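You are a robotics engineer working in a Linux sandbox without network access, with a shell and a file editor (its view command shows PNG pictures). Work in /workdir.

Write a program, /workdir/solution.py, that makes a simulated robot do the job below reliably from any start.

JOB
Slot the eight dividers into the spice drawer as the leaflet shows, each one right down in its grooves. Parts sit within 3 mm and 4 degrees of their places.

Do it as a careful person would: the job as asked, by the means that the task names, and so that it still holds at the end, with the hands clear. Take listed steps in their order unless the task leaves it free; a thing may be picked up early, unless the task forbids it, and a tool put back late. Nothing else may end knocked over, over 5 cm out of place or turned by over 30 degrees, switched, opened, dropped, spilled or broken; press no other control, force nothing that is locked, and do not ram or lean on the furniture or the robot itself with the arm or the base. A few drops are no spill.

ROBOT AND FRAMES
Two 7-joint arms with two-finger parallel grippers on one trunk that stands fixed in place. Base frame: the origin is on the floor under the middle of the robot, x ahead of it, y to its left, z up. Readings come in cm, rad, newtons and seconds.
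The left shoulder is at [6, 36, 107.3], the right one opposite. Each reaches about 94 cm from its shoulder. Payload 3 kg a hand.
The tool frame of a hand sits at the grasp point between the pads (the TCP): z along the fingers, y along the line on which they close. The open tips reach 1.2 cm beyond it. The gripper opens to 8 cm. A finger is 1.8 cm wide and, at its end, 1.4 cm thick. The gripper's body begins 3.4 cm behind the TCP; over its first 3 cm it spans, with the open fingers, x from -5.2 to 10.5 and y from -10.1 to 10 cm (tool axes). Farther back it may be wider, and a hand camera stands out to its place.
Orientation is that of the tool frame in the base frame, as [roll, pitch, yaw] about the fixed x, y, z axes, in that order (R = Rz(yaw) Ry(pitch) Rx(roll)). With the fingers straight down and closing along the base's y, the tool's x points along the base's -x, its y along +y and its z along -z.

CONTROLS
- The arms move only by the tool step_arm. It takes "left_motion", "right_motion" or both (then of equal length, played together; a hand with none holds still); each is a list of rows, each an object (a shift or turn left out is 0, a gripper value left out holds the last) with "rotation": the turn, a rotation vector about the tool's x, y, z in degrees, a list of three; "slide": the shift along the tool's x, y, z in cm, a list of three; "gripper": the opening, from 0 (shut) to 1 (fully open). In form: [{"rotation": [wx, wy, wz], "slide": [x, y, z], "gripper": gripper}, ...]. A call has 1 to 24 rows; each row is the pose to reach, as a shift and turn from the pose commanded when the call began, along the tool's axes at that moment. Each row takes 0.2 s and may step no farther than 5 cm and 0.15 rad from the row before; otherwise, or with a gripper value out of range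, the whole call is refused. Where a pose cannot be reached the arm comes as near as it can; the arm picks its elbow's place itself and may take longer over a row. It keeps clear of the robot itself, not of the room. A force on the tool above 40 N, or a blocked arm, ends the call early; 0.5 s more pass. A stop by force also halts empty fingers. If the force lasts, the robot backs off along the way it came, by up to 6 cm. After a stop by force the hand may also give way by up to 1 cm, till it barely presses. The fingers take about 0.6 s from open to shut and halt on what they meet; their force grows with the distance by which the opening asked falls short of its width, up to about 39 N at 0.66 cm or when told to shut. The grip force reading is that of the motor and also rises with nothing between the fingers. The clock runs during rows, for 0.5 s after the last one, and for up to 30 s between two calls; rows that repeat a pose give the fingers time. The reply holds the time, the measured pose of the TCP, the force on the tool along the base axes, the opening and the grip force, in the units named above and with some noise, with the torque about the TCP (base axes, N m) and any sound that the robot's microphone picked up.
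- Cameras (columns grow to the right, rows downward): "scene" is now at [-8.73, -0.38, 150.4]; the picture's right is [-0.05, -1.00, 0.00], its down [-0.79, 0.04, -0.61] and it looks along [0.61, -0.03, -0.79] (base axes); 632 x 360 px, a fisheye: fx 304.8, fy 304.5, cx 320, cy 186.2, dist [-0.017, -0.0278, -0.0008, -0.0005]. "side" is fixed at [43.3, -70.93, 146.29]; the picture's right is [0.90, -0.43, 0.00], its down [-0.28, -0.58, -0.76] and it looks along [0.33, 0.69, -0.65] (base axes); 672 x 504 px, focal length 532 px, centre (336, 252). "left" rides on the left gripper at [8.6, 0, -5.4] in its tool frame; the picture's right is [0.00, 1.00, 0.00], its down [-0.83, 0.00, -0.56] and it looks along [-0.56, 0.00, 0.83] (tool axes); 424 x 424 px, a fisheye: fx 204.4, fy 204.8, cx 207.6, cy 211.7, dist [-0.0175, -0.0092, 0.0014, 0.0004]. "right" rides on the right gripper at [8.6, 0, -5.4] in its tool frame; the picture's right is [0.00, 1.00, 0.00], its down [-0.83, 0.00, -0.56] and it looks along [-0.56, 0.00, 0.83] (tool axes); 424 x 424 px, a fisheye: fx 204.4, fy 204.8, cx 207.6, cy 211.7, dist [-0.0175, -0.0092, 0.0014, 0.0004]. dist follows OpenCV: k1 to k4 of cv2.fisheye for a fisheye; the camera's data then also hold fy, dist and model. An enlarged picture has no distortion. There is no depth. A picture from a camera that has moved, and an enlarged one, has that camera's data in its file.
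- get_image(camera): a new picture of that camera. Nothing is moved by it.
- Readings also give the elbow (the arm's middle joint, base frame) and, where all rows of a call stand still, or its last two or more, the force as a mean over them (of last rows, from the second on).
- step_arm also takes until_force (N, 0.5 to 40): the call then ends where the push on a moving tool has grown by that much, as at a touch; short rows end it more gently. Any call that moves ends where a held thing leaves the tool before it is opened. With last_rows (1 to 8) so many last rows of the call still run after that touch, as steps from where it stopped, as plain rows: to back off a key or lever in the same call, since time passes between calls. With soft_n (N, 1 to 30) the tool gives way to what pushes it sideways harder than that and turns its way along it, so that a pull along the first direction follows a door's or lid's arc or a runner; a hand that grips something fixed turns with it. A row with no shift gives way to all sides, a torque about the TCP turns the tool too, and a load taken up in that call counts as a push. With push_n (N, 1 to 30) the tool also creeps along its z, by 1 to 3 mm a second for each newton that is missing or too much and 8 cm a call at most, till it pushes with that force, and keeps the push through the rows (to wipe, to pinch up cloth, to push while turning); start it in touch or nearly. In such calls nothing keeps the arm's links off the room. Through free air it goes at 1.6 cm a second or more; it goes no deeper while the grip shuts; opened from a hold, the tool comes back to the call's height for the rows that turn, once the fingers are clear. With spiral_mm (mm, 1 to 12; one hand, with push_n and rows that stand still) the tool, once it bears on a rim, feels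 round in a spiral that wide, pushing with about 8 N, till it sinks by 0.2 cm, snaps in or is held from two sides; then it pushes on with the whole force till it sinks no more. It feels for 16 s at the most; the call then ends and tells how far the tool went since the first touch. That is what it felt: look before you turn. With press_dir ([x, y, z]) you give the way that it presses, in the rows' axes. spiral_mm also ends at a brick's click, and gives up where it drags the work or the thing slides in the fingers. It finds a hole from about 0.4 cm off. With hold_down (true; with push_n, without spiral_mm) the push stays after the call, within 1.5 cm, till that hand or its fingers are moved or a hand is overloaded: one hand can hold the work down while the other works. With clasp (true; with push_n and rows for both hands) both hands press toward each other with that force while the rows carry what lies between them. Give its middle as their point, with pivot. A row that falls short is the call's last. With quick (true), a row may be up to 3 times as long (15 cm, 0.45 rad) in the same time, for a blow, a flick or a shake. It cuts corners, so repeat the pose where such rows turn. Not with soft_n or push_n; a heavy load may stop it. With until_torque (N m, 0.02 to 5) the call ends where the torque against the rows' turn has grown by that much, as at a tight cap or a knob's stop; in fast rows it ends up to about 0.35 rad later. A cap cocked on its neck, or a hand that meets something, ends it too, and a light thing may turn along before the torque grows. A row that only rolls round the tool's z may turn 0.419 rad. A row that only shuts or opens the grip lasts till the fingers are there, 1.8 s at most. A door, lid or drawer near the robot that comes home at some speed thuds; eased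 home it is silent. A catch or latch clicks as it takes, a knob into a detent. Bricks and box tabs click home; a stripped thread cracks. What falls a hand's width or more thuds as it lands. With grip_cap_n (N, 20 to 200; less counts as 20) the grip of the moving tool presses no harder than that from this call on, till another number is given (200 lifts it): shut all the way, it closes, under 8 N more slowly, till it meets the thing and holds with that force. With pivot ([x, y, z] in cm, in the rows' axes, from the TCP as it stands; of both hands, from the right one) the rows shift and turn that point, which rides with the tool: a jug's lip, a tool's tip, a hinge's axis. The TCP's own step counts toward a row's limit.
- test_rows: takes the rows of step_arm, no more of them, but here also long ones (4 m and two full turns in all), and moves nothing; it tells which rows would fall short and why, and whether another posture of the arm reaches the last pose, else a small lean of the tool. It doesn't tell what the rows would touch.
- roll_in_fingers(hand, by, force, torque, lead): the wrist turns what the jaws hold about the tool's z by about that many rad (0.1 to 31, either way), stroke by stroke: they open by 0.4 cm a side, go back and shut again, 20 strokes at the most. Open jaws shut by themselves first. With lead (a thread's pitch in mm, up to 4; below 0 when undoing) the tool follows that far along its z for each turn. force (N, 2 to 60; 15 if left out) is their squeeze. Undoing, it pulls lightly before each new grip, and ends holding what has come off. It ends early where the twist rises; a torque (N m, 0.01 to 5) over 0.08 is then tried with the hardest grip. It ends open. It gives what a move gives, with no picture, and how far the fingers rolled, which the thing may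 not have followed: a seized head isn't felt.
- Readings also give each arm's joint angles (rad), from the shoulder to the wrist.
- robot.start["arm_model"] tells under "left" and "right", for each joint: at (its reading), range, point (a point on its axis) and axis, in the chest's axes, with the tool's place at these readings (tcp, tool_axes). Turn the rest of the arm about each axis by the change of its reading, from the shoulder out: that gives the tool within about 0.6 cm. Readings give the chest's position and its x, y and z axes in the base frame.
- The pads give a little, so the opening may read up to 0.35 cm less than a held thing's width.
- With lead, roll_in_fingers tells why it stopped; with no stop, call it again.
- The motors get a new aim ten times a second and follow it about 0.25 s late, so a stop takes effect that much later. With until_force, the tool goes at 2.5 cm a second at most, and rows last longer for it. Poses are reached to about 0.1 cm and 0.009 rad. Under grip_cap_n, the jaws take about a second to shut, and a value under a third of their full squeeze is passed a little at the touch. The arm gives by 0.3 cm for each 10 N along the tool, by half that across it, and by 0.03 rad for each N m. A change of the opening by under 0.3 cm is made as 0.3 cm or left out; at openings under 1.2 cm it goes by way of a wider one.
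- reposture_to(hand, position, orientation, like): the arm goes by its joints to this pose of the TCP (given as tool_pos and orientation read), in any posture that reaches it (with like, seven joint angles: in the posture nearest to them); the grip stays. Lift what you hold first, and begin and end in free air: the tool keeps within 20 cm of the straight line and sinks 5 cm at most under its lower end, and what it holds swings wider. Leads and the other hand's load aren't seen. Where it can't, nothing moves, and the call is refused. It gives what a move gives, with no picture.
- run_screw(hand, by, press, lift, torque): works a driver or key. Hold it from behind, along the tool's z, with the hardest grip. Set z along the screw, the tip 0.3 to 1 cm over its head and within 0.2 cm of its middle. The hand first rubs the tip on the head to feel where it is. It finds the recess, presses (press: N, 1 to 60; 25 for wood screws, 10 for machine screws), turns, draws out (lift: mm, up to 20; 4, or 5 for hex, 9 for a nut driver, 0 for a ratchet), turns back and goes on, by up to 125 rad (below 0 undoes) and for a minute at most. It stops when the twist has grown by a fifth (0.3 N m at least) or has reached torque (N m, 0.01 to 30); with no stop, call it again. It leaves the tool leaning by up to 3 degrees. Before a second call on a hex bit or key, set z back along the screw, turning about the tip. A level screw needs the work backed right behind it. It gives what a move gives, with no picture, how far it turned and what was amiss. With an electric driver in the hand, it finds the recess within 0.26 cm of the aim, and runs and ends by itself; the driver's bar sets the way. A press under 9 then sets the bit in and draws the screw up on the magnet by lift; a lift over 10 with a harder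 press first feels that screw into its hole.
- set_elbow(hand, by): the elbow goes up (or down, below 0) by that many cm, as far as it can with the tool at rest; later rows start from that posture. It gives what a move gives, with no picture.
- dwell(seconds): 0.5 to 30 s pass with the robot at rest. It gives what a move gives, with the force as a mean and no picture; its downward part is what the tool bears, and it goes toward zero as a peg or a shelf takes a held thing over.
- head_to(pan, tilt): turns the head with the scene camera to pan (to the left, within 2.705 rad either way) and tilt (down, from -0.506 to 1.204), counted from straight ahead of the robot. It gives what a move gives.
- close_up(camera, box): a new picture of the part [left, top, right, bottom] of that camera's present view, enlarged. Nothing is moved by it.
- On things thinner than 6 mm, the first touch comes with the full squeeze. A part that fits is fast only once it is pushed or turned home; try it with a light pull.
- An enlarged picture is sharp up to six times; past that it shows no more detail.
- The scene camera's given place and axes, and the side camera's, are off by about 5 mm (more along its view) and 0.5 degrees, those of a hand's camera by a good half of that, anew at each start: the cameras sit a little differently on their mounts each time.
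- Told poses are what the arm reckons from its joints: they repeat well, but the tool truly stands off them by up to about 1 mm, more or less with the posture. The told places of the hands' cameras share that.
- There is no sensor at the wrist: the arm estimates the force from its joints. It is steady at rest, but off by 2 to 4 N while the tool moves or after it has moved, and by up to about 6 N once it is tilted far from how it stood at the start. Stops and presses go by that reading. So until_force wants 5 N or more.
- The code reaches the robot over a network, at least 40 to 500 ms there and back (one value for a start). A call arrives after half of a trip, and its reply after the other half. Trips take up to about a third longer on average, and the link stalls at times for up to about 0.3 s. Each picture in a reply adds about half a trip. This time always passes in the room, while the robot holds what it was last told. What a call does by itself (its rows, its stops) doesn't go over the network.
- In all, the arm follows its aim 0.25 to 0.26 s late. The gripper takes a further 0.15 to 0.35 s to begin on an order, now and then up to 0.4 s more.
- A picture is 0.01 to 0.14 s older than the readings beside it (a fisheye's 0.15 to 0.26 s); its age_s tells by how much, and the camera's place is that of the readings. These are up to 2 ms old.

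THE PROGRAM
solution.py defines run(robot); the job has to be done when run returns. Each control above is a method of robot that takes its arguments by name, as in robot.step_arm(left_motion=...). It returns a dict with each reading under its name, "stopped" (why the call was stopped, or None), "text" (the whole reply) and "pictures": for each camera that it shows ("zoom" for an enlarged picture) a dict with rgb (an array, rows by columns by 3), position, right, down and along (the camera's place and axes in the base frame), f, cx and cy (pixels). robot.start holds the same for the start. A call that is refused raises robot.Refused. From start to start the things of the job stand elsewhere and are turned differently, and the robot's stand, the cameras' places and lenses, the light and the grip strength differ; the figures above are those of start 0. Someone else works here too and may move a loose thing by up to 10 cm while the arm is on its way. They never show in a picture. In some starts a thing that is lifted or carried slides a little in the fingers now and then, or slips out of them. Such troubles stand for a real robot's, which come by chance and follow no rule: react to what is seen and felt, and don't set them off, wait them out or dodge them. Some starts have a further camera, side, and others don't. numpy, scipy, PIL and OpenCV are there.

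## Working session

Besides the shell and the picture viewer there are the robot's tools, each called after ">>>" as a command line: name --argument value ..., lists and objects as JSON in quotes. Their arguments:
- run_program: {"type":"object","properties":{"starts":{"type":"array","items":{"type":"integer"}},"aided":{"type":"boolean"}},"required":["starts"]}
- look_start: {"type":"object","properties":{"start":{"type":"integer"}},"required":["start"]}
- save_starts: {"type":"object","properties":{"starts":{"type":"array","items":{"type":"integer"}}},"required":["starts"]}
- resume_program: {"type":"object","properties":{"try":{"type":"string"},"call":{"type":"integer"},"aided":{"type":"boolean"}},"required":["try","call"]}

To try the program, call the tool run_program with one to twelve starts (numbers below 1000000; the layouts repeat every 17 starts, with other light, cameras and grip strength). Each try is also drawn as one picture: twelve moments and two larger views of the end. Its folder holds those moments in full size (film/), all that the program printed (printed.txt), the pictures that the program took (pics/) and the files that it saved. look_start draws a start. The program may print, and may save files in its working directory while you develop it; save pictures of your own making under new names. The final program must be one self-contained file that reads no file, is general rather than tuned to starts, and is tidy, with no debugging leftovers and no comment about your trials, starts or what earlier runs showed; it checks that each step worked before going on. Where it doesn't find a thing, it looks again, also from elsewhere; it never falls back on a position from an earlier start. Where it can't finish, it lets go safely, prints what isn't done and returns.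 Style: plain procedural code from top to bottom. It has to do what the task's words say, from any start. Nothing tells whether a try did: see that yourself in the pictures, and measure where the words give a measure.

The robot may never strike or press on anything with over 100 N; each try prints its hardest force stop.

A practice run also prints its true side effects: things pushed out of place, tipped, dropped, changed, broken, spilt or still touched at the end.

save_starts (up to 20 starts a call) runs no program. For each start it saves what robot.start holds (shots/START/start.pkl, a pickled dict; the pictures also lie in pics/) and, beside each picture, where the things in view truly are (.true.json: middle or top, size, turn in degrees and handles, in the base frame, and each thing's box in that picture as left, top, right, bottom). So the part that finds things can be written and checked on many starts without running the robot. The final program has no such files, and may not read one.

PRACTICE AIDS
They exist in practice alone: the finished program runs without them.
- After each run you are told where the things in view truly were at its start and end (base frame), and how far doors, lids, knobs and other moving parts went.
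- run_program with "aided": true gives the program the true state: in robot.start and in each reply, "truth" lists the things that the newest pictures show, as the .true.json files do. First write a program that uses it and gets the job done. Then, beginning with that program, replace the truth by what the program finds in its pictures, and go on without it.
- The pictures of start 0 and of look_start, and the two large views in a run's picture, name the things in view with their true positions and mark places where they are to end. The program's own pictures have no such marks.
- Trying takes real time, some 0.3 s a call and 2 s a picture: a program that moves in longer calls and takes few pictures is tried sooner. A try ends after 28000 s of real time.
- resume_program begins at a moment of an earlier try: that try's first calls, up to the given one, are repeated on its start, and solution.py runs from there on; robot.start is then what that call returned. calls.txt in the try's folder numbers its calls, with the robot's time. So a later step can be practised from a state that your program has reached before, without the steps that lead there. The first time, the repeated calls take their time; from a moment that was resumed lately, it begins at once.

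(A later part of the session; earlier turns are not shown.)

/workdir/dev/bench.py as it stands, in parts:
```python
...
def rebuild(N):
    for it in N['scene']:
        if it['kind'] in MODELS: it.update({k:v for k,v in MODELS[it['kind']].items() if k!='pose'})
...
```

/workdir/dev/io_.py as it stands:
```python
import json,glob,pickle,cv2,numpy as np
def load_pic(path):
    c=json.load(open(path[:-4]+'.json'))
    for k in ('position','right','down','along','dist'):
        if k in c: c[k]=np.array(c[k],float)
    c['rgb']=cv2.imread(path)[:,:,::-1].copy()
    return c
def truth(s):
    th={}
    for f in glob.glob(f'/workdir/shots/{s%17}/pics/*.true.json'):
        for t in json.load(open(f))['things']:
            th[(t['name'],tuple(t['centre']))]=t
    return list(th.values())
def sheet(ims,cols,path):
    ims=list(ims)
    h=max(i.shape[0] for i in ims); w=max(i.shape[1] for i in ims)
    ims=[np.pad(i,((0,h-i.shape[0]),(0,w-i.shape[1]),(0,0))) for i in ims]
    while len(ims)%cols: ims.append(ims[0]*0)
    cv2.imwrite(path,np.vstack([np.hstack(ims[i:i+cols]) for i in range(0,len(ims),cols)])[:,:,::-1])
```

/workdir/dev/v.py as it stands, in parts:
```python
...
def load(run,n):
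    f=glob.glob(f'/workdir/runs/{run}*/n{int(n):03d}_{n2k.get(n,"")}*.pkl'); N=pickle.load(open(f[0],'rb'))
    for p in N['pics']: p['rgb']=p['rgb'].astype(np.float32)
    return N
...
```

```bash
cd /workdir; cat src/60_job.py; cat dev/tail_obs.py
```

```text
# ---------------------------------------------------------------- finding the things

def begin(robot):
    """All that the program keeps track of."""
    start, stands = robot.start, []
    for kinds, blocks in ((("long", "short") * 2, (-8.2, -2.2, 2.2, 8.2)), (("cross",) * 4, (-7, 7))):
        parts = [dict(make_divider(kind), pose=frame(x, 0, BASE + HEIGHT, -90)) for kind, x in zip(kinds, LANES)]
        stands.append([dict(make_stand(blocks), pose=np.eye(4))] + parts)
    chest = np.array(start["chest position"]), np.array(start["chest axes"])
    return {"robot": robot, "now": start, "drawer": [dict(make_drawer(), pose=np.eye(4))], "stands": stands,
            "held": None, "mount": {hand: np.eye(4) for hand in SIDE},
            "shoulder": {hand: chest[0] + start["arm_model"][hand]["point"][0] @ chest[1] for hand in SIDE}}


def everything(job):
    return job["drawer"] + standing(job) + ([job["held"]["part"]] if job["held"] else [])


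def survey(job, first=False):
    """Finds the drawer and the stands with the head's camera: anywhere at first, later round their last places."""
    for hand in SIDE:
        park(job, hand)
    job["now"] = job["robot"].head_to(pan=0, tilt=0.62)
    job["now"] = job["robot"].dwell(seconds=0.5)
    whole = picture(job, "scene")
    pic = picture(job, "scene", whole, np.array([[x, y, TABLE + 3] for x in (55, 108) for y in (-62, 62)]))
    found = []
    for group in [job["drawer"]] + job["stands"]:
        spots = [group[0]["pose"][:2, 3]] if not first else [(78, -33), (78, 33)] if found else [(78, 0)]
        share = search(pic, group, found, spots, 22 if first else 14)
        log('survey', group[0]['kind'], say(group[0]['pose']), round(share, 2))  # DBG
        found += group
    note('survey', pics=[pic], scene=everything(job))  # DBG


def locate(job, pics, group, rough=False):
    """Measures where a group that stands on the table is, from the pictures of a hand."""
    before = group[0]["pose"]
    share = 0 if rough else fit(pics, group, everything(job), ON_TABLE, levelled(before))
    if share < 0.6:
        move_together(group, levelled(before))
        sweep(pics, group, everything(job), (4, 4, 0, 0, 0, 0.1), 0.3)
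        sweep(pics, group, everything(job), (1, 1, 0, 0, 0, 0.04), 0.1)
        share = fit(pics, group, everything(job), ROUGHLY_ON_TABLE if rough else ON_TABLE, reaches=(6, 4, 3, 2, 2))
    log('locate', group[0]['kind'], say(group[0]['pose']), round(share, 2), np.round(step_between(before, group[0]['pose']) * [1, 1, 1, 100, 100, 100], 2))  # DBG
    note('locate', pics=pics, scene=everything(job), group=group)  # DBG
    return share


def over(job, hand, point, height, heading):
    """The upright tool pose at this height over the table that is as near to a point as the arm likes."""
    out = point[:2] - job["shoulder"][hand][:2]
    return frame(*(job["shoulder"][hand][:2] + unit(out) * min(norm(out), 73)), TABLE + height, heading) @ DOWN


def calibrate(job, hand):
    """Measures how the hand's camera sits on its mount, from views of the drawer from several sides."""
    drawer, pics, lens = job["drawer"], [], frame(8.6, 0, -5.4)
    for height, heading in ((21, 0), (15, -55), (15, -110)):
        go(job, hand, over(job, hand, drawer[0]["pose"][:3, 3], height, heading * SIDE[hand]), rest=2)
        pics.append(picture(job, hand))
        if len(pics) == 1:
            locate(job, pics, drawer, rough=True)
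    anchor, play = levelled(drawer[0]["pose"]), np.append(ON_TABLE, CAMERA_PLAY)
    for reach in (9, 6, 4, 3, 2, 2):
        seen = [(pic, find_edges(pic, marks, reach)) for pic, marks in outlines(pics, drawer, everything(job))]
        pose, mount = drawer[0]["pose"], job["mount"][hand]
        lever = np.vstack([np.hstack([leverage(m, pose), -leverage(m, pic["tool"] @ mount @ lens)]) for pic, m in seen])
        strayed = np.append(step_between(anchor, pose), step_between(lens, mount @ lens))
        step = solve(lever, *joined([marks for _, marks in seen]), strayed, play)
        move_together(drawer, pose @ nudge(step[:6]))
        job["mount"][hand] = mount @ lens @ nudge(step[6:]) @ inv(lens)
        for pic in pics:
            pic["eye"] = pic["tool"] @ job["mount"][hand] @ inv(pic["tool"] @ mount) @ pic["eye"]
    log('calibrate', hand, np.round(step_between(lens, job['mount'][hand] @ lens) * [1, 1, 1, 100, 100, 100], 2), say(drawer[0]['pose']), [round(support([p], drawer, everything(job)), 2) for p in pics])  # DBG
    note('calibrate', pics=pics, scene=everything(job), group=drawer)  # DBG
    job["edge"], strength = table_edge(pics[0], corners_of(drawer[0])[:, 0].min() + 3)
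    log('edge', job['edge'], strength)  # DBG


def look_over(job, hand, group):
    """Measures a stand from above."""
    go(job, hand, over(job, hand, group[0]["pose"][:3, 3], 19, 0), rest=2)
    locate(job, [picture(job, hand)], group, rough=True)


# ---------------------------------------------------------------- handling

def slide_drawer(job, goal):
    """Takes the drawer by a wall and slides it over the table to a pose."""
    drawer = job["drawer"]
    hand, grip, width = wall_grip(job, goal)
    use(job, hand)
    go(job, hand, raised(drawer[0]["pose"] @ grip, 9), grip=(width + 2.4) / 8, rest=2)
    locate(job, [picture(job, hand)], drawer)
    go(job, hand, raised(drawer[0]["pose"] @ grip, 3))
    go(job, hand, drawer[0]["pose"] @ grip, pace=1.5, until_force=8)
    set_grip(job, hand, 0)
    grip = inv(drawer[0]["pose"]) @ tool(job, hand)
    move(job, hand, levelled(goal, drawer[0]["pose"][2, 3]) @ grip, pace=1, until_force=20)
    move_together(drawer, levelled(tool(job, hand) @ inv(grip)))
    set_grip(job, hand, width + 2)
    go(job, hand, raised(tool(job, hand), 10), rest=2)
    locate(job, [picture(job, hand)], drawer)


def use(job, hand):
    """Clears the other arm out of this one's way."""
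    park(job, "left" if hand == "right" else "right")


def take(job, hand, part, grip):
    """Lifts a divider out of its stand."""
    group = next(group for group in job["stands"] if any(item is part for item in group))
    use(job, hand)
    go(job, hand, raised(part["pose"] @ grip, 8), grip=0.35, rest=2)
    pics = [picture(job, hand)]
    locate(job, pics, group)
    before = part['pose']  # DBG
    share = fit(pics, [part], everything(job), IN_LANE)
    log('part', part['kind'], round(share, 2), np.round(step_between(before, part['pose']) * [1, 1, 1, 100, 100, 100], 2))  # DBG
    go(job, hand, raised(part["pose"] @ grip, 2.6))
    go(job, hand, part["pose"] @ grip, pace=1, until_force=8)
    settle(job, hand, part["pose"] @ grip)
    set_grip(job, hand, 0)
    if abs(opening(job, hand) - THICK) > 0.25:
        raise Trouble("the fingers did not close on the divider")
    held = step_between(grip, inv(part["pose"]) @ tool(job, hand)) * [1, 0, 1, 0, 1, 0]
    group[:] = [item for item in group if item is not part]
    job["held"] = {"hand": hand, "part": part, "grip": grip @ nudge(held)}
    go(job, hand, raised(tool(job, hand), 9), pace=2.5)


def look_at_work(job):
    """Measures the drawer, and how the divider sits in the fingers, in the same pictures."""
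    hand, part, grip = job["held"]["hand"], job["held"]["part"], job["held"]["grip"]
    part["pose"] = tool(job, hand) @ inv(grip)
    whole = picture(job, hand)
    pics = [whole] + [picture(job, hand, whole, place(tool(job, hand), [[a, -2, 0], [b, 2, 0]])) for a, b in ((-3, 4.5), (4, 10))]
    locate(job, pics, job["drawer"])
    before = part['pose']  # DBG
    share = fit(pics, [part], everything(job), IN_FINGERS)
    log('held', part['kind'], round(share, 2), np.round(step_between(before, part['pose']) * [1, 1, 1, 100, 100, 100], 2), 'in drawer', say(inv(job['drawer'][0]['pose']) @ part['pose']))  # DBG
    note('held', pics=pics, scene=everything(job), group=[part], before=before)  # DBG
    job["held"]["grip"] = inv(part["pose"]) @ tool(job, hand)


def insert(job, goal):
    """Carries the held divider over its grooves and lowers it to the drawer's floor."""
    hand, part, drawer = job["held"]["hand"], job["held"]["part"], job["drawer"][0]

    def aim(height):
        return drawer["pose"] @ raised(goal, height) @ job["held"]["grip"]

    here = tool(job, hand)
    go(job, hand, frame(min(0, 72 - (here @ inv(job["held"]["grip"]))[0, 3])) @ here, pace=3.5)
    go(job, hand, aim(9), pace=3.5)
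    go(job, hand, aim(6.6), pace=1.5, rest=2)
    look_at_work(job)
    go(job, hand, aim(5.6), pace=1)
    settle(job, hand, aim(5.6))
    go(job, hand, tool(job, hand), rest=1)
    look_at_work(job)
    settle(job, hand, aim(5.6))
    move(job, hand, aim(3.8), pace=0.5, until_force=6, rest=2)
    look_at_work(job)
    move(job, hand, aim(-0.3), pace=0.5, until_force=8, rest=2)
    log('down', say(inv(drawer['pose']) @ tool(job, hand) @ inv(job['held']['grip'])))  # DBG
    set_grip(job, hand, 1.8)
    job["held"], part["pose"] = None, drawer["pose"] @ goal
    job["drawer"].append(part)
    go(job, hand, raised(tool(job, hand), 9), pace=3, rest=2)
    pics = [picture(job, hand)]
    locate(job, pics, job["drawer"])
    log('seated', round(support(pics, [part], everything(job)), 2))  # DBG


def run(robot):
    job = begin(robot)
    survey(job, first=True)
    for hand in ("right", "left"):
        use(job, hand)
        look_over(job, hand, max(job["stands"], key=lambda group: group[0]["pose"][1, 3] * SIDE[hand]))
        calibrate(job, hand)
    home = job["drawer"][0]["pose"]
    slide_drawer(job, drawer_spot(job, LEAFLET))
    for slot in LEAFLET:
        log('=====', slot, job['now']['time'])  # DBG
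        options = [(best_ways(job, part, slot, job["drawer"][0]["pose"][None]), part)
                   for part in standing(job) if part["kind"] == slot[0]]
        (_, [(hand, grip, goal)]), part = max(options, key=lambda option: option[0][0][0])
        take(job, hand, part, grip)
        insert(job, goal)
    slide_drawer(job, home)
    for hand in SIDE:
        park(job, hand)


_run = run
def run(robot):
    import traceback
    try:
        _run(robot)
    except Exception:
        log(traceback.format_exc()); print('FAILED', traceback.format_exc()[-200:])
        robot.get_image(camera='scene'); robot.get_image(camera='left'); robot.get_image(camera='right')
```

```bash
cd /workdir; cat dev/h.py; cat dev/v.py; cat dev/scan.py; cat dev/bench.py; cat dev/t6.py; ls runs; ls runs/* | head -60; df -h . | tail -1
```

```text
import sys,time,glob,re; sys.path.insert(0,'/workdir/dev')
from io_ import *
_src=''.join(open(f).read() for f in sorted(glob.glob('/workdir/src/*.py')))
log=print
exec(compile('\n'.join('' if l.rstrip().endswith('# DBG') else l for l in _src.split('\n')),'src','exec'))
def aspic(c):
    c=dict(c); T=np.eye(4); T[:3,:3]=np.column_stack([c['right'],c['down'],c['along']]); T[:3,3]=c['position']
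    c['eye']=T; c['rgb']=c['rgb'].astype(np.float32); c['hands']=[]; return c
def draw(pic,group,scene,scale=2):
    im=cv2.resize(pic['rgb'].clip(0,255).astype(np.uint8),None,fx=scale,fy=scale,interpolation=cv2.INTER_CUBIC)
    for _,m in outlines([pic],group,scene):
        m=find_edges(pic,m,2); ok=(m['weight']>0)&(abs(m['off'])<np.hypot(m['size'],.02)); cl=norm(m['change'],axis=1)>1.5
        for p,k,c in zip(m['pixel'],ok,cl):
            cv2.circle(im,tuple(((p+.5)*scale*8-4).astype(int)),8,(0,255,0) if k else (255,0,0) if c else (0,0,255),-1,cv2.LINE_AA,3)
    return im
def true_poses(s):
    T=truth(s); D=[t for t in T if t['name']=='spice drawer'][0]
    d=frame(*D['centre'][:2],TABLE,D['yaw'])@frame(y=1.9)
    out=[d]
    for names in (('long divider','short divider'),('cross divider',)):
        ts=[t for t in T if t['name'] in names]
        out.append(frame(*np.mean([t['centre'][:2] for t in ts],0),TABLE,ts[0]['yaw']-90))
    return out
EDGE=[58.5,58,53,55,54,56.5,61,60,59,59,55,53,60,50.5,52,58,52]
def groups():
    D=make_drawer(); D['pose']=np.eye(4); out=[[D]]
    for kinds,blocks in ((('long','short')*2,(-8.2,-2.2,2.2,8.2)),(('cross',)*4,(-7,7))):
        S=make_stand(blocks); S['pose']=np.eye(4); g=[S]
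        for k,x in zip(kinds,LANES):
            p=make_divider(k); p['pose']=frame(x,0,5.9,-90); g.append(p)
        out.append(g)
    return out
# v.py run n1 n2 ... : overlay of notes
from h import *
import sys
def load(run,n):
    f=glob.glob(f'/workdir/runs/{run}*/n{int(n):03d}_{n2k.get(n,"")}*.pkl'); N=pickle.load(open(f[0],'rb'))
    for p in N['pics']: p['rgb']=p['rgb'].astype(np.float32)
    return N
n2k={}
def note_(run,tag):
    n,_,k=tag.partition(':')
    N=pickle.load(open(sorted(glob.glob(f'/workdir/runs/{run}*/n{int(n):03d}_{k}*.pkl'))[0],'rb'))
    for p in N['pics']: p['rgb']=p['rgb'].astype(np.float32)
    return N
if __name__=='__main__':
    ims=[]
    for tag in sys.argv[2:]:
        N=note_(sys.argv[1],tag)
        for p in N['pics']: ims.append(draw(p,N.get('group',N['scene']),N['scene'],1.3))
    sheet(ims,3,'/workdir/view/a.png')
import sys,re,glob,numpy as np
for f in sorted(sum([glob.glob(f'/workdir/runs/{a}*/log.txt') for a in sys.argv[1:]],[])):
    print('==',f.split('/')[-2]); slot=''; lo={}
    for l in open(f):
        if l.startswith('====='): slot=re.sub(r'np.float64|[(),\']','',l[6:]).strip()
        m=re.match(r'(held|part) (\w+) ([\d.]+) \[([^\]]*)\]',l)
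        if m:
            v=np.array(m[4].split(),float); lo[m[1]]=min(lo.get(m[1],1),float(m[3]))
            if max(abs(v[:3]))>0.2 or max(abs(v[3:]))>2 or float(m[3])<0.7: print('  ',slot,'|',l.strip()[:130])
        m=re.match(r'locate (\w+) \([^)]*\) ([\d.]+) \[([^\]]*)\]',l)
        if m:
            v=np.array(m[3].split(),float); lo[m[1]]=min(lo.get(m[1],1),float(m[2]))
            if slot and (max(abs(v[:2]))>0.8 or float(m[2])<0.5): print('  ',slot,'|',l.strip()[:130])
        if 'left the tool' in l or 'Trouble' in l or 'thud' in l or 'Error' in l: print('  ',slot,'|',l.strip()[:60],'...',l.strip()[-110:])
    print('   lows',lo)
from v import *
import os,multiprocessing as mp
cv2.setNumThreads(1)
MODELS={k:make_divider(k) for k in LENGTH}; MODELS['drawer']=make_drawer()
def rebuild(N):
    for it in N['scene']:
        if it['kind'] in MODELS: it.update({k:v for k,v in MODELS[it['kind']].items() if k!='pose'})
def one(a):
    i,f,size=a
    N=pickle.load(open(f,'rb')); rebuild(N); part=N['group'][0]; T=N['pics'][0]['truth']
    for p in N['pics']: p['rgb']=p['rgb'].astype(np.float32)
    D=N['scene'][0]['pose']; c=place(part['pose'],[0,0,-2.5])
    t=min(T,key=lambda t:norm(np.array(t['centre'])-c)); d=[t for t in T if t['name']=='spice drawer']
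    ed=place(D,[0,-1.9,3.4])-d[0]['centre']
    rng=np.random.default_rng(i); tool_=N['pics'][0]['tool']
    part['pose']=tool_@nudge(rng.uniform(-1,1,6)*[1,0,.5,0,.1,0]*size)@inv(tool_)@N['before']
    sh=fit_held(N['pics'],part,N['scene'])
    R=part['pose'][:3,:3]; e=(place(part['pose'],[0,0,-2.5])-t['centre']-ed)@R
    L=LENGTH[part['kind']]; ep=(abs(R[2,0])*L-(t['foot_top_z'][1]-t['foot_top_z'][0]-5))/L
    return f[9:-9],part['kind'],e[0],e[1],e[2],ep,sh
if __name__=='__main__':
    size=float(sys.argv[1]); step=int(sys.argv[2]); fs=sorted(glob.glob('runs/010*/n*_held.pkl'))[::step]
    t=time.time()
    with mp.Pool(2) as P: R=P.map(one,[(i,f,size) for i,f in enumerate(fs)])
    for k in LENGTH:
        A=np.array([r[2:] for r in R if r[1]==k]); bad=(abs(A[:,0])>.17)|(abs(A[:,2])>.25)|(abs(A[:,3])>(.03 if k=='short' else .017))
        print(k,len(A),'bad',bad.sum(),'mean',A[~bad].mean(0).round(3),'sd',A[~bad].std(0).round(3),'minshare',A[~bad,4].min().round(2))
        if len(sys.argv)>3:
            for r,b in zip([r for r in R if r[1]==k],bad):
                if b: print('    ',r[0],np.round(r[2:],3))
    print('%.0fs'%(time.time()-t))
from h import *
import h
for s in range(17):
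    G=groups()
    for g,T in zip(G,true_poses(s)): move_together(g,T)
    job={'drawer':G[0],'stands':G[1:],'edge':EDGE[s],'shoulder':{'left':np.array([6,36,107.3]),'right':np.array([6,-36,107.3])}}
    t=time.time(); P=drawer_spot(job,LEAFLET); D=G[0][0]['pose']
    hand,grip,w=wall_grip(job,P)
    line=f"{s:2d} {time.time()-t:.1f}s d=({P[0,3]-D[0,3]:.0f},{P[1,3]-D[1,3]:.0f},{wrapped(yaw_of(P)-yaw_of(D)):.0f}) {hand[0]}({grip[0,3]:.0f},{grip[1,3]:.0f})"
    for slot in LEAFLET:
        parts=[i for i in standing(job) if i['kind']==slot[0]]
        r=[best_ways(job,p,slot,P[None]) for p in parts]
        k=int(np.argmax([x[0][0] for x in r])); e=r[k][0][0]; hand,grip,goal=r[k][1][0]
        line+=f" | {e:.0f} {hand[0]} {abs(grip[0,3]):.1f} {np.degrees(np.arcsin(grip[2,0])):.0f} m{margin(job,hand,P@goal@grip):.0f} w{min(x[0][0] for x in r):.0f}"
    print(line,flush=True)
002_start0
003_start0
003_start1
003_start2
003_start3
003_start4
003_start5
003_start6
003_start7
003_start8
004_start10
004_start11
004_start12
004_start13
004_start14
004_start15
004_start16
004_start9
005_start0
005_start1
005_start15
005_start2
005_start3
005_start6
006_start3
007_start3
008_start3
009_start17
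009_start18
009_start19
009_start21
009_start22
009_start23
010_start24
010_start25
010_start26
010_start27
010_start28
010_start29
010_start30
010_start31
010_start32
010_start33
010_start37
010_start39
runs/002_start0:
calls.txt
film
film.png
pics
printed.txt
solution.py

runs/003_start0:
calls.txt
film
film.png
pics
printed.txt
solution.py

runs/003_start1:
calls.txt
film
film.png
pics
printed.txt
solution.py

runs/003_start2:
calls.txt
film
film.png
pics
printed.txt
solution.py

runs/003_start3:
calls.txt
film
film.png
pics
printed.txt
solution.py

runs/003_start4:
calls.txt
film
film.png
pics
printed.txt
solution.py

runs/003_start5:
calls.txt
film
film.png
pics
printed.txt
solution.py

runs/003_start6:
calls.txt
film
film.png
/dev/vda        252G  3.8G   78G   5% /
```

```bash
cd /workdir; export OMP_NUM_THREADS=1; ls runs/010_start25 | tr '\n' ' '; echo; sed -n 1,75p runs/010_start25/log.txt | cut -c1-220
```

```text
calls.txt film film.png log.txt n002_survey.pkl n003_locate.pkl n004_locate.pkl n006_calibrate.pkl n007_locate.pkl n008_locate.pkl n010_calibrate.pkl n011_locate.pkl n012_locate.pkl n013_locate.pkl n016_held.pkl n016_locate.pkl n019_held.pkl n019_locate.pkl n022_held.pkl n022_locate.pkl n023_locate.pkl n024_locate.pkl n027_held.pkl n027_locate.pkl n030_held.pkl n030_locate.pkl n033_held.pkl n033_locate.pkl n034_locate.pkl n035_locate.pkl n038_held.pkl n038_locate.pkl n041_held.pkl n041_locate.pkl n044_held.pkl n044_locate.pkl n045_locate.pkl n046_locate.pkl n049_held.pkl n049_locate.pkl n052_held.pkl n052_locate.pkl n055_held.pkl n055_locate.pkl n056_locate.pkl n057_locate.pkl n060_held.pkl n060_locate.pkl n063_held.pkl n063_locate.pkl n066_held.pkl n066_locate.pkl n067_locate.pkl n068_locate.pkl n071_held.pkl n071_locate.pkl n074_held.pkl n074_locate.pkl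 n077_held.pkl n077_locate.pkl n078_locate.pkl n079_locate.pkl n082_held.pkl n082_locate.pkl n085_held.pkl n085_locate.pkl n088_held.pkl n088_locate.pkl n089_locate.pkl n090_locate.pkl n093_held.pkl n093_locate.pkl n096_held.pkl n096_locate.pkl n099_held.pkl n099_locate.pkl n100_locate.pkl n101_locate.pkl n102_locate.pkl pics printed.txt solution.py 
  move left (52.00 46.00 108.00 | 0.00 0.00 0.00) err [ 0.04  0.02 -0.02  0.16 -0.2   0.16] [0.1, 0.4, -2.3] [-0.02, 0.12, 0.1] 7.99 0.0 None 
  move right (52.00 -46.00 108.00 | 0.00 0.00 0.00) err [ 0.02 -0.05 -0.01 -0.16  0.2  -0.16] [0.3, 1.0, 0.4] [-0.04, -0.03, 0.16] 7.99 0.1 None 
survey drawer (76.42 8.85 73.93 | -88.73 0.10 0.27) 0.88
survey stand (76.86 43.68 74.10 | -87.12 -0.04 0.17) 0.8
survey stand (77.75 -28.57 73.95 | 101.15 -0.02 -0.04) 0.75
  move right (77.75 -28.57 93.00 | 0.00 0.00 0.00) err [-0.04  0.01 -0.01  0.04  0.2  -0.16] [0.4, 0.6, -0.5] [-0.09, 0.11, 0.14] 7.99 0.0 None 
locate stand (77.26 -29.05 73.83 | 100.74 -0.21 -0.05) 0.85 [-0.38  0.58 -0.12 -0.01 -0.33 -0.71]
  move right (67.57 3.22 95.00 | 0.00 0.00 0.00) err [-0.1   0.03 -0.01  0.04  0.    0.06] [0.4, 1.4, -0.6] [-0.03, -0.03, -0.05] 7.99 0.0 None 
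locate drawer (75.95 8.32 73.81 | -89.18 0.11 -0.03) 0.88 [ 0.52 -0.49 -0.12 -0.52  0.02 -0.8 ]
  move right (67.66 3.07 89.00 | 55.00 0.00 0.00) err [ 0.01 -0.05  0.02  0.16 -0.3   0.53] [0.2, 0.9, 0.1] [-0.1, -0.03, 0.07] 7.99 0.0 None 
  move right (67.66 3.07 89.00 | 110.00 0.00 0.00) err [-0.05 -0.   -0.01 -0.36 -0.2   0.03] [0.1, -0.2, -0.6] [0.13, -0.03, 0.0] 7.99 0.2 None 
calibrate right [-0.    0.06 -0.23  0.38  0.13 -0.07] (75.93 8.31 73.98 | -89.07 -0.00 -0.02) [np.float64(0.88), np.float64(0.82), np.float64(0.71)]
edge 56.92136959839995 0.5081384312440258
  move right (52.00 -46.00 108.00 | 0.00 0.00 0.00) err [-0.06 -0.09 -0.03 -0.16 -0.5  -0.16] [1.4, 1.3, -0.8] [-0.17, 0.17, -0.03] 7.99 0.0 None 
  move left (76.86 43.68 93.00 | 0.00 0.00 0.00) err [ 0.05  0.03  0.1  -0.06 -0.2   0.16] [-0.9, -1.8, -0.8] [0.15, -0.14, 0.11] 7.99 0.1 None 
locate stand (76.80 43.42 74.00 | -87.52 -0.23 0.32) 0.73 [ 0.26 -0.08 -0.09  0.26 -0.32 -0.69]
  move left (73.87 9.12 95.00 | 0.00 0.00 0.00) err [-0.19 -0.   -0.07  0.16  0.5   0.06] [0.0, 0.5, -1.6] [-0.1, 0.1, 0.0] 7.99 0.0 None 
locate drawer (76.23 8.48 74.05 | -89.03 -0.09 0.26) 0.86 [-0.17  0.3   0.06  0.48 -0.16  0.07]
  move left (73.97 9.37 89.00 | -55.00 0.00 0.00) err [ 0.04 -0.06 -0.07  0.26  0.1  -0.33] [0.2, -0.4, -0.4] [0.02, -0.05, 0.19] 7.99 0.0 None 
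  move left (73.97 9.37 89.00 | -110.00 0.00 0.00) err [-0.02  0.03 -0.01 -0.16  0.   -0.33] [0.0, -0.1, -1.1] [0.0, 0.01, 0.01] 7.99 0.1 None 
calibrate left [ 0.27 -0.19  0.02 -0.01  0.41  0.09] (75.85 8.30 74.00 | -89.09 -0.07 0.04) [np.float64(0.86), np.float64(0.75), np.float64(0.8)]
edge 57.18780851669368 0.2981727351300493
spot [-7.5 -2.   0. ] [7.5 7.5 5.8 7.  7.5 7.5 6.3 7.5] 124
  move left (63.12 16.51 88.48 | -89.09 -0.07 0.04) err [ 0.05  0.07  0.05 -0.09  0.02  0.57] [-0.1, -1.5, -1.9] [0.16, -0.03, 0.04] 5.21 0.0 None 
locate drawer (75.82 8.24 73.98 | -89.17 0.01 0.01) 0.86 [ 0.06 -0.03 -0.02 -0.05  0.13 -0.14]
  move left (63.10 16.46 82.48 | -89.17 0.01 0.01) err [-0.02 -0.06 -0.03  0.08 -0.01 -0.47] [-1.0, -0.9, -0.6] [0.03, -0.09, -0.03] 5.21 0.1 None 
  move left (63.10 16.46 79.48 | -89.17 0.01 0.01) err [ 0.04  0.   -0.01  0.06 -0.01  0.53] [-0.7, -0.2, 0.2] [0.11, -0.11, 0.08] 5.21 0.0 None 
  grip left 2.81 23.4 [-0.5, 0.0, -0.1] None
  move left (55.61 14.56 79.48 | -88.99 -0.01 0.08) err [ 0.15  0.1   0.17 -0.02  0.01 -1.36] [3.4, 1.9, -1.2] [-0.16, -0.14, 0.52] 2.88 24.0 None 
  grip left 4.78 0.0 [0.8, 0.3, -1.1] None
  move left (55.61 14.53 89.41 | -89.19 0.00 -0.03) err [ 0.04 -0.03 -0.02 -0.22 -0.    0.  ] [-0.5, -0.4, -2.1] [-0.01, 0.0, 0.12] 4.78 0.1 None 
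locate drawer (68.92 7.22 73.99 | -85.82 0.00 -0.03) 0.77 [-0.59  0.38 -0.01 -0.05  0.    4.35]
===== ('long', 0.0, np.float64(-3.8), 0) 61.4
  move left (73.68 50.06 86.96 | 2.48 -0.32 -0.23) err [-0.   -0.01 -0.01  0.26 -0.34 -0.02] [-0.1, -1.2, -0.9] [0.07, 0.05, 0.19] 2.78 0.1 None 
locate stand (76.37 43.25 73.97 | -87.57 0.03 0.11) 0.76 [ 0.16 -0.44 -0.03 -0.37  0.44 -0.1 ]
part long 0.9 [ 0.01  0.    0.    0.    0.03 -0.02]
  move left (73.26 49.87 81.57 | 2.42 -0.13 0.02) err [-0.08  0.03 -0.05 -0.12  0.02 -0.14] [-0.3, 1.1, -0.9] [-0.1, -0.01, 0.17] 2.78 0.0 None 
  move left (73.26 49.87 78.97 | 2.42 -0.13 0.02) err [ 0.02 -0.    0.06 -0.12  0.02 -0.14] [0.2, 0.1, -0.1] [-0.09, 0.09, 0.12] 2.78 0.2 None 
  grip left 0.6 24.0 [0.8, 0.1, 0.1] None
  move left (73.24 49.86 87.93 | 2.50 -0.11 0.09) err [ 0.   -0.03 -0.04  0.    0.2   0.  ] [-0.8, 1.5, -2.6] [-0.18, 0.01, 0.11] 0.6 24.3 None 
  move left (69.18 49.83 87.97 | 2.50 0.00 0.09) err [-0.    0.01  0.01 -0.   -0.   -0.  ] [0.7, -1.6, -2.1] [0.23, 0.14, 0.01] 0.6 23.9 None 
  move left (64.94 9.76 87.85 | -85.82 0.01 -0.03) err [ 0.03 -0.15  0.08  0.3  -0.22 -0.22] [0.1, 0.0, -1.7] [0.03, 0.13, 0.01] 0.6 23.8 None 
  move left (64.93 9.76 85.45 | -85.82 0.01 -0.03) err [ 0.   -0.03 -0.06  0.11 -0.22  0.68] [-0.1, -0.2, -0.9] [0.07, 0.01, 0.02] 0.6 24.2 None 
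locate drawer (68.96 7.29 73.99 | -85.72 -0.04 0.01) 0.85 [-0.06  0.04  0.01  0.06 -0.07  0.18]
held long 0.91 [ 0.06 -0.06  0.07  0.01  0.3  -0.26] in drawer (-0.00 -3.82 12.53 | 179.36 0.26 0.10)
  move left (64.89 9.76 84.40 | -85.57 0.15 0.01) err [-0.    0.03  0.03 -0.64  0.45  0.02] [-0.4, 0.6, -2.0] [0.06, -0.02, 0.07] 0.6 23.8 None 
  move left (64.89 9.76 84.40 | -85.57 0.15 0.01) err [-0.01  0.03  0.05  0.38 -0.25  0.02] [0.0, -0.3, -1.6] [0.09, 0.0, 0.07] 0.6 24.0 None 
  move left (64.89 9.76 84.40 | -85.57 0.15 0.01) err [-0.    0.04 -0.09  0.38 -0.25  0.02] [0.0, -0.4, -1.7] [0.1, 0.0, 0.04] 0.6 24.3 None 
  move left (64.89 9.76 84.40 | -85.57 0.15 0.01) err [ 0.   -0.01  0.01 -0.54  0.25  0.02] [-0.4, -0.3, -0.9] [0.14, 0.02, 0.03] 0.6 24.0 None 
  move left (64.89 9.76 84.40 | -85.57 0.15 0.01) err [-0.01 -0.02  0.02  0.38  0.45  0.02] [-0.7, -0.5, -0.9] [0.14, -0.02, 0.06] 0.6 23.9 None 
  move left (64.87 9.75 84.38 | -85.58 0.40 -0.21) err [ 0.  0.  0. -0.  0.  0.] [-0.5, -0.5, -0.8] [0.16, 0.01, 0.05] 0.6 24.0 None 
locate drawer (68.95 7.26 73.95 | -85.73 -0.05 0.04) 0.85 [ 0.02 -0.01 -0.04  0.06 -0.02 -0.03]
held long 0.91 [-0.01  0.01 -0.05 -0.01  0.23  0.  ] in drawer (0.00 -3.81 11.37 | -179.99 -0.14 0.25)
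  move left (64.88 9.75 84.40 | -85.59 0.27 0.04) err [ 0.01 -0.02  0.05 -0.59  0.24 -0.01] [-0.5, -0.7, -1.7] [0.16, 0.03, 0.05] 0.6 24.0 None 
  move left (64.88 9.75 84.40 | -85.59 0.27 0.04) err [-0.01 -0.02 -0.02  0.43 -0.66 -0.01] [-1.0, -0.5, -2.0] [0.15, -0.02, 0.1] 0.6 23.5 None 
  move left (64.88 9.75 84.40 | -85.59 0.27 0.04) err [ 0.03 -0.    0.01  0.23  0.44 -0.22] [-1.3, 0.1, -1.6] [0.04, 0.0, 0.08] 0.6 23.7 None 
  move left (64.88 9.75 84.40 | -85.59 0.27 0.04) err [ 0.06 -0.03 -0.09 -0.59  0.44  0.09] [-0.9, 0.0, -1.6] [0.06, 0.01, 0.1] 0.6 24.3 None 
  move left (64.89 9.75 82.60 | -85.59 0.27 0.04) err [-0.06  0.06  0.03  0.43 -0.46 -0.22] [-1.1, -1.1, -0.8] [0.06, -0.08, 0.11] 0.6 23.9 None 
locate drawer (68.93 7.25 73.97 | -85.71 -0.07 0.08) 0.86 [ 0.01 -0.02  0.01  0.06 -0.03  0.03]
held long 0.92 [-0.02  0.02  0.   -0.   -0.22 -0.13] in drawer (0.07 -3.72 9.57 | -179.97 0.12 0.28)
  move left (64.88 9.75 78.50 | -85.49 0.12 0.08) err [-0.06  0.01 -0.33 -0.43 -0.21 -0.05] [0.4, -1.3, 1.2] [0.14, 0.14, 0.04] 0.6 24.2 stopped in row 14 (left hand): the force on the tool changed by as much as was aske
down (0.05 -3.79 5.83 | -179.97 0.12 -0.24)
  grip left 1.8 0.0 [0.4, -1.3, 0.9] None
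  move left (64.90 9.70 87.82 | -85.46 0.00 0.32) err [-0.02 -0.    0.03 -0.   -0.    0.  ] [0.0, 0.8, -1.4] [-0.01, 0.02, -0.02] 1.8 0.0 None 
locate drawer (68.94 7.22 73.96 | -85.77 -0.06 0.11) 0.87 [ 0.03  0.01 -0.01  0.07  0.   -0.09]
seated 0.93
===== ('long', 0.0, np.float64(3.8), 0) 99.0
  move left (79.25 41.11 86.97 | -177.58 0.11 -0.03) err [ 0.11 -0.01  0.03  0.02 -0.19  0.03] [-0.7, -0.5, -1.3] [-0.03, -0.08, 0.14] 2.81 0.1 None 
locate stand (76.55 43.29 74.02 | -87.61 -0.00 -0.03) 0.74 [-0.04  0.19  0.05 -0.24 -0.05 -0.07]
part long 0.88 [ 0.06  0.   -0.01 -0.07  0.01  0.01]
  move left (79.39 41.16 81.62 | -177.61 -0.02 -0.04) err [-0.08  0.07 -0.09 -0.01  0.14 -0.03] [-0.9, 0.4, -1.6] [-0.13, 0.03, 0.04] 2.81 0.1 None 
  move left (79.39 41.16 79.02 | -177.61 -0.02 -0.04) err [ 0.02 -0.09  0.04 -0.01  0.14 -0.03] [-1.1, 0.9, -0.3] [-0.06, -0.06, 0.09] 2.81 0.1 None 
  move left (79.39 41.16 79.02 | -177.61 -0.02 -0.04) err [ 0.    0.03  0.04 -0.01  0.04 -0.03] [-0.8, 0.6, -0.8] [-0.05, -0.03, 0.09] 2.81 0.0 None 
  grip left 0.6 23.5 [-1.4, 0.8, 0.8] None
  move left (79.40 41.13 87.98 | -177.59 0.06 -0.03) err [-0.01  0.05 -0.07  0.    0.   -0.  ] [-1.1, 0.8, -3.6] [-0.05, -0.17, -0.09] 0.6 23.8 None 
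```

View /workdir/runs/010_start25/film.png

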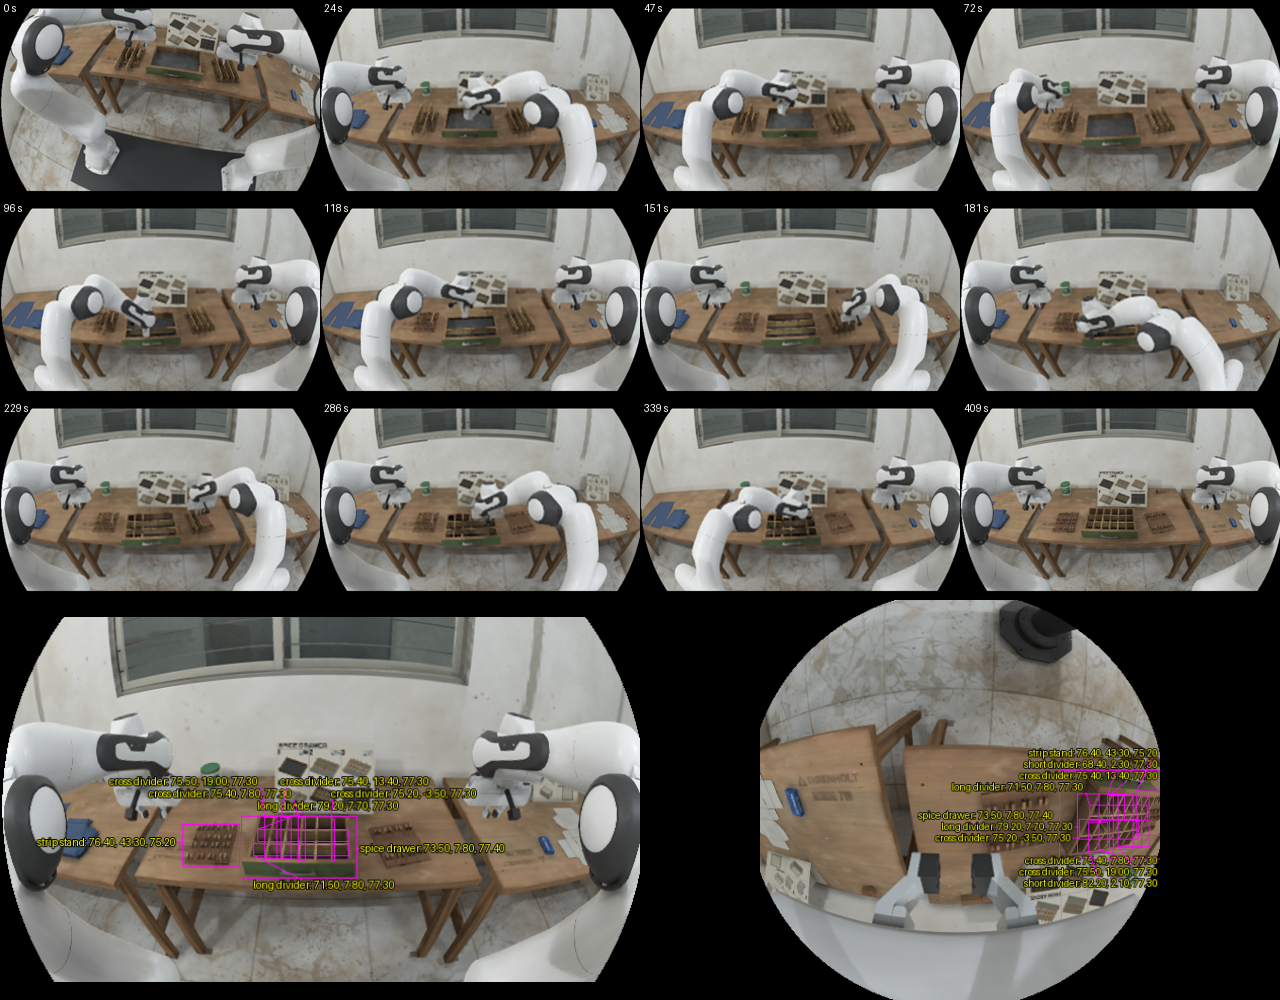

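```bash
cd /workdir; export OMP_NUM_THREADS=1; sed -i 's/    return f\[9:-9\],part\[.kind.\],e\[0\],e\[1\],e\[2\],ep,sh/    return f[9:-9],part["kind"],e[0],e[1],e[2],ep,sh,(inv(tool_)@N["before"])[0,3]/' dev/bench.py; python3 dev/bench.py 0 2 v
```

```text
long 34 bad 1 mean [ 3.000e-03  1.900e-02  2.800e-02 -2.000e-03  6.770e-01 -3.484e+00] sd [0.042 0.036 0.042 0.004 0.055 1.84 ] minshare 0.5
     start32/n019 [-1.780e-01  2.200e-02 -9.500e-02  5.000e-03  5.210e-01 -8.485e+00]
cross 53 bad 9 mean [ 7.000e-03 -1.600e-02  5.200e-02  2.000e-03  5.920e-01 -5.512e+00] sd [0.071 0.047 0.073 0.007 0.076 2.073] minshare 0.38
     start25/n071 [-0.708  0.003  0.089  0.005  0.676 -2.234]
     start26/n049 [-4.30e-01 -4.60e-02  5.90e-02  2.00e-03  5.68e-01 -2.19e+00]
     start26/n055 [-0.516 -0.065 -0.028  0.003  0.699 -2.191]
     start26/n063 [-0.237 -0.1   -0.05   0.008  0.675 -2.192]
     start26/n077 [-4.330e-01 -6.400e-02 -2.800e-02 -1.000e-03  6.210e-01 -2.207e+00]
     start27/n041 [-0.02  -0.018  0.209  0.022  0.62  -5.625]
     start31/n063 [-3.020e-01 -1.100e-02  7.300e-02  2.000e-03  6.890e-01 -2.281e+00]
     start37/n060 [-0.237 -0.08   0.033  0.003  0.624 -2.203]
     start39/n044 [-0.048  0.06  -0.18   0.019  0.594 -5.763]
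short 21 bad 0 mean [ 0.     0.01  -0.006  0.003  0.569  0.022] sd [0.043 0.055 0.068 0.007 0.063 0.095] minshare 0.44
39s
```

```bash
cd /workdir; export OMP_NUM_THREADS=1; cat > dev/vh.py <<'E'
from bench import *
ims=[]
for tag in sys.argv[1:]:
    f=glob.glob('runs/*_'+tag+'_held.pkl')[-1]
    N=pickle.load(open(f,'rb')); rebuild(N); part=N['group'][0]
    for p in N['pics']: p['rgb']=p['rgb'].astype(np.float32)
    for p in N['pics']: ims.append(cv2.resize(p['rgb'].astype(np.uint8),None,fx=1.2,fy=1.2))
sheet(ims,3,'/workdir/view/a.png')
E
python3 dev/vh.py start25/n071 start27/n041; python3 -c "
from PIL import Image; print(Image.open('/workdir/view/a.png').size)"
```

```text
(1527, 1018)
```

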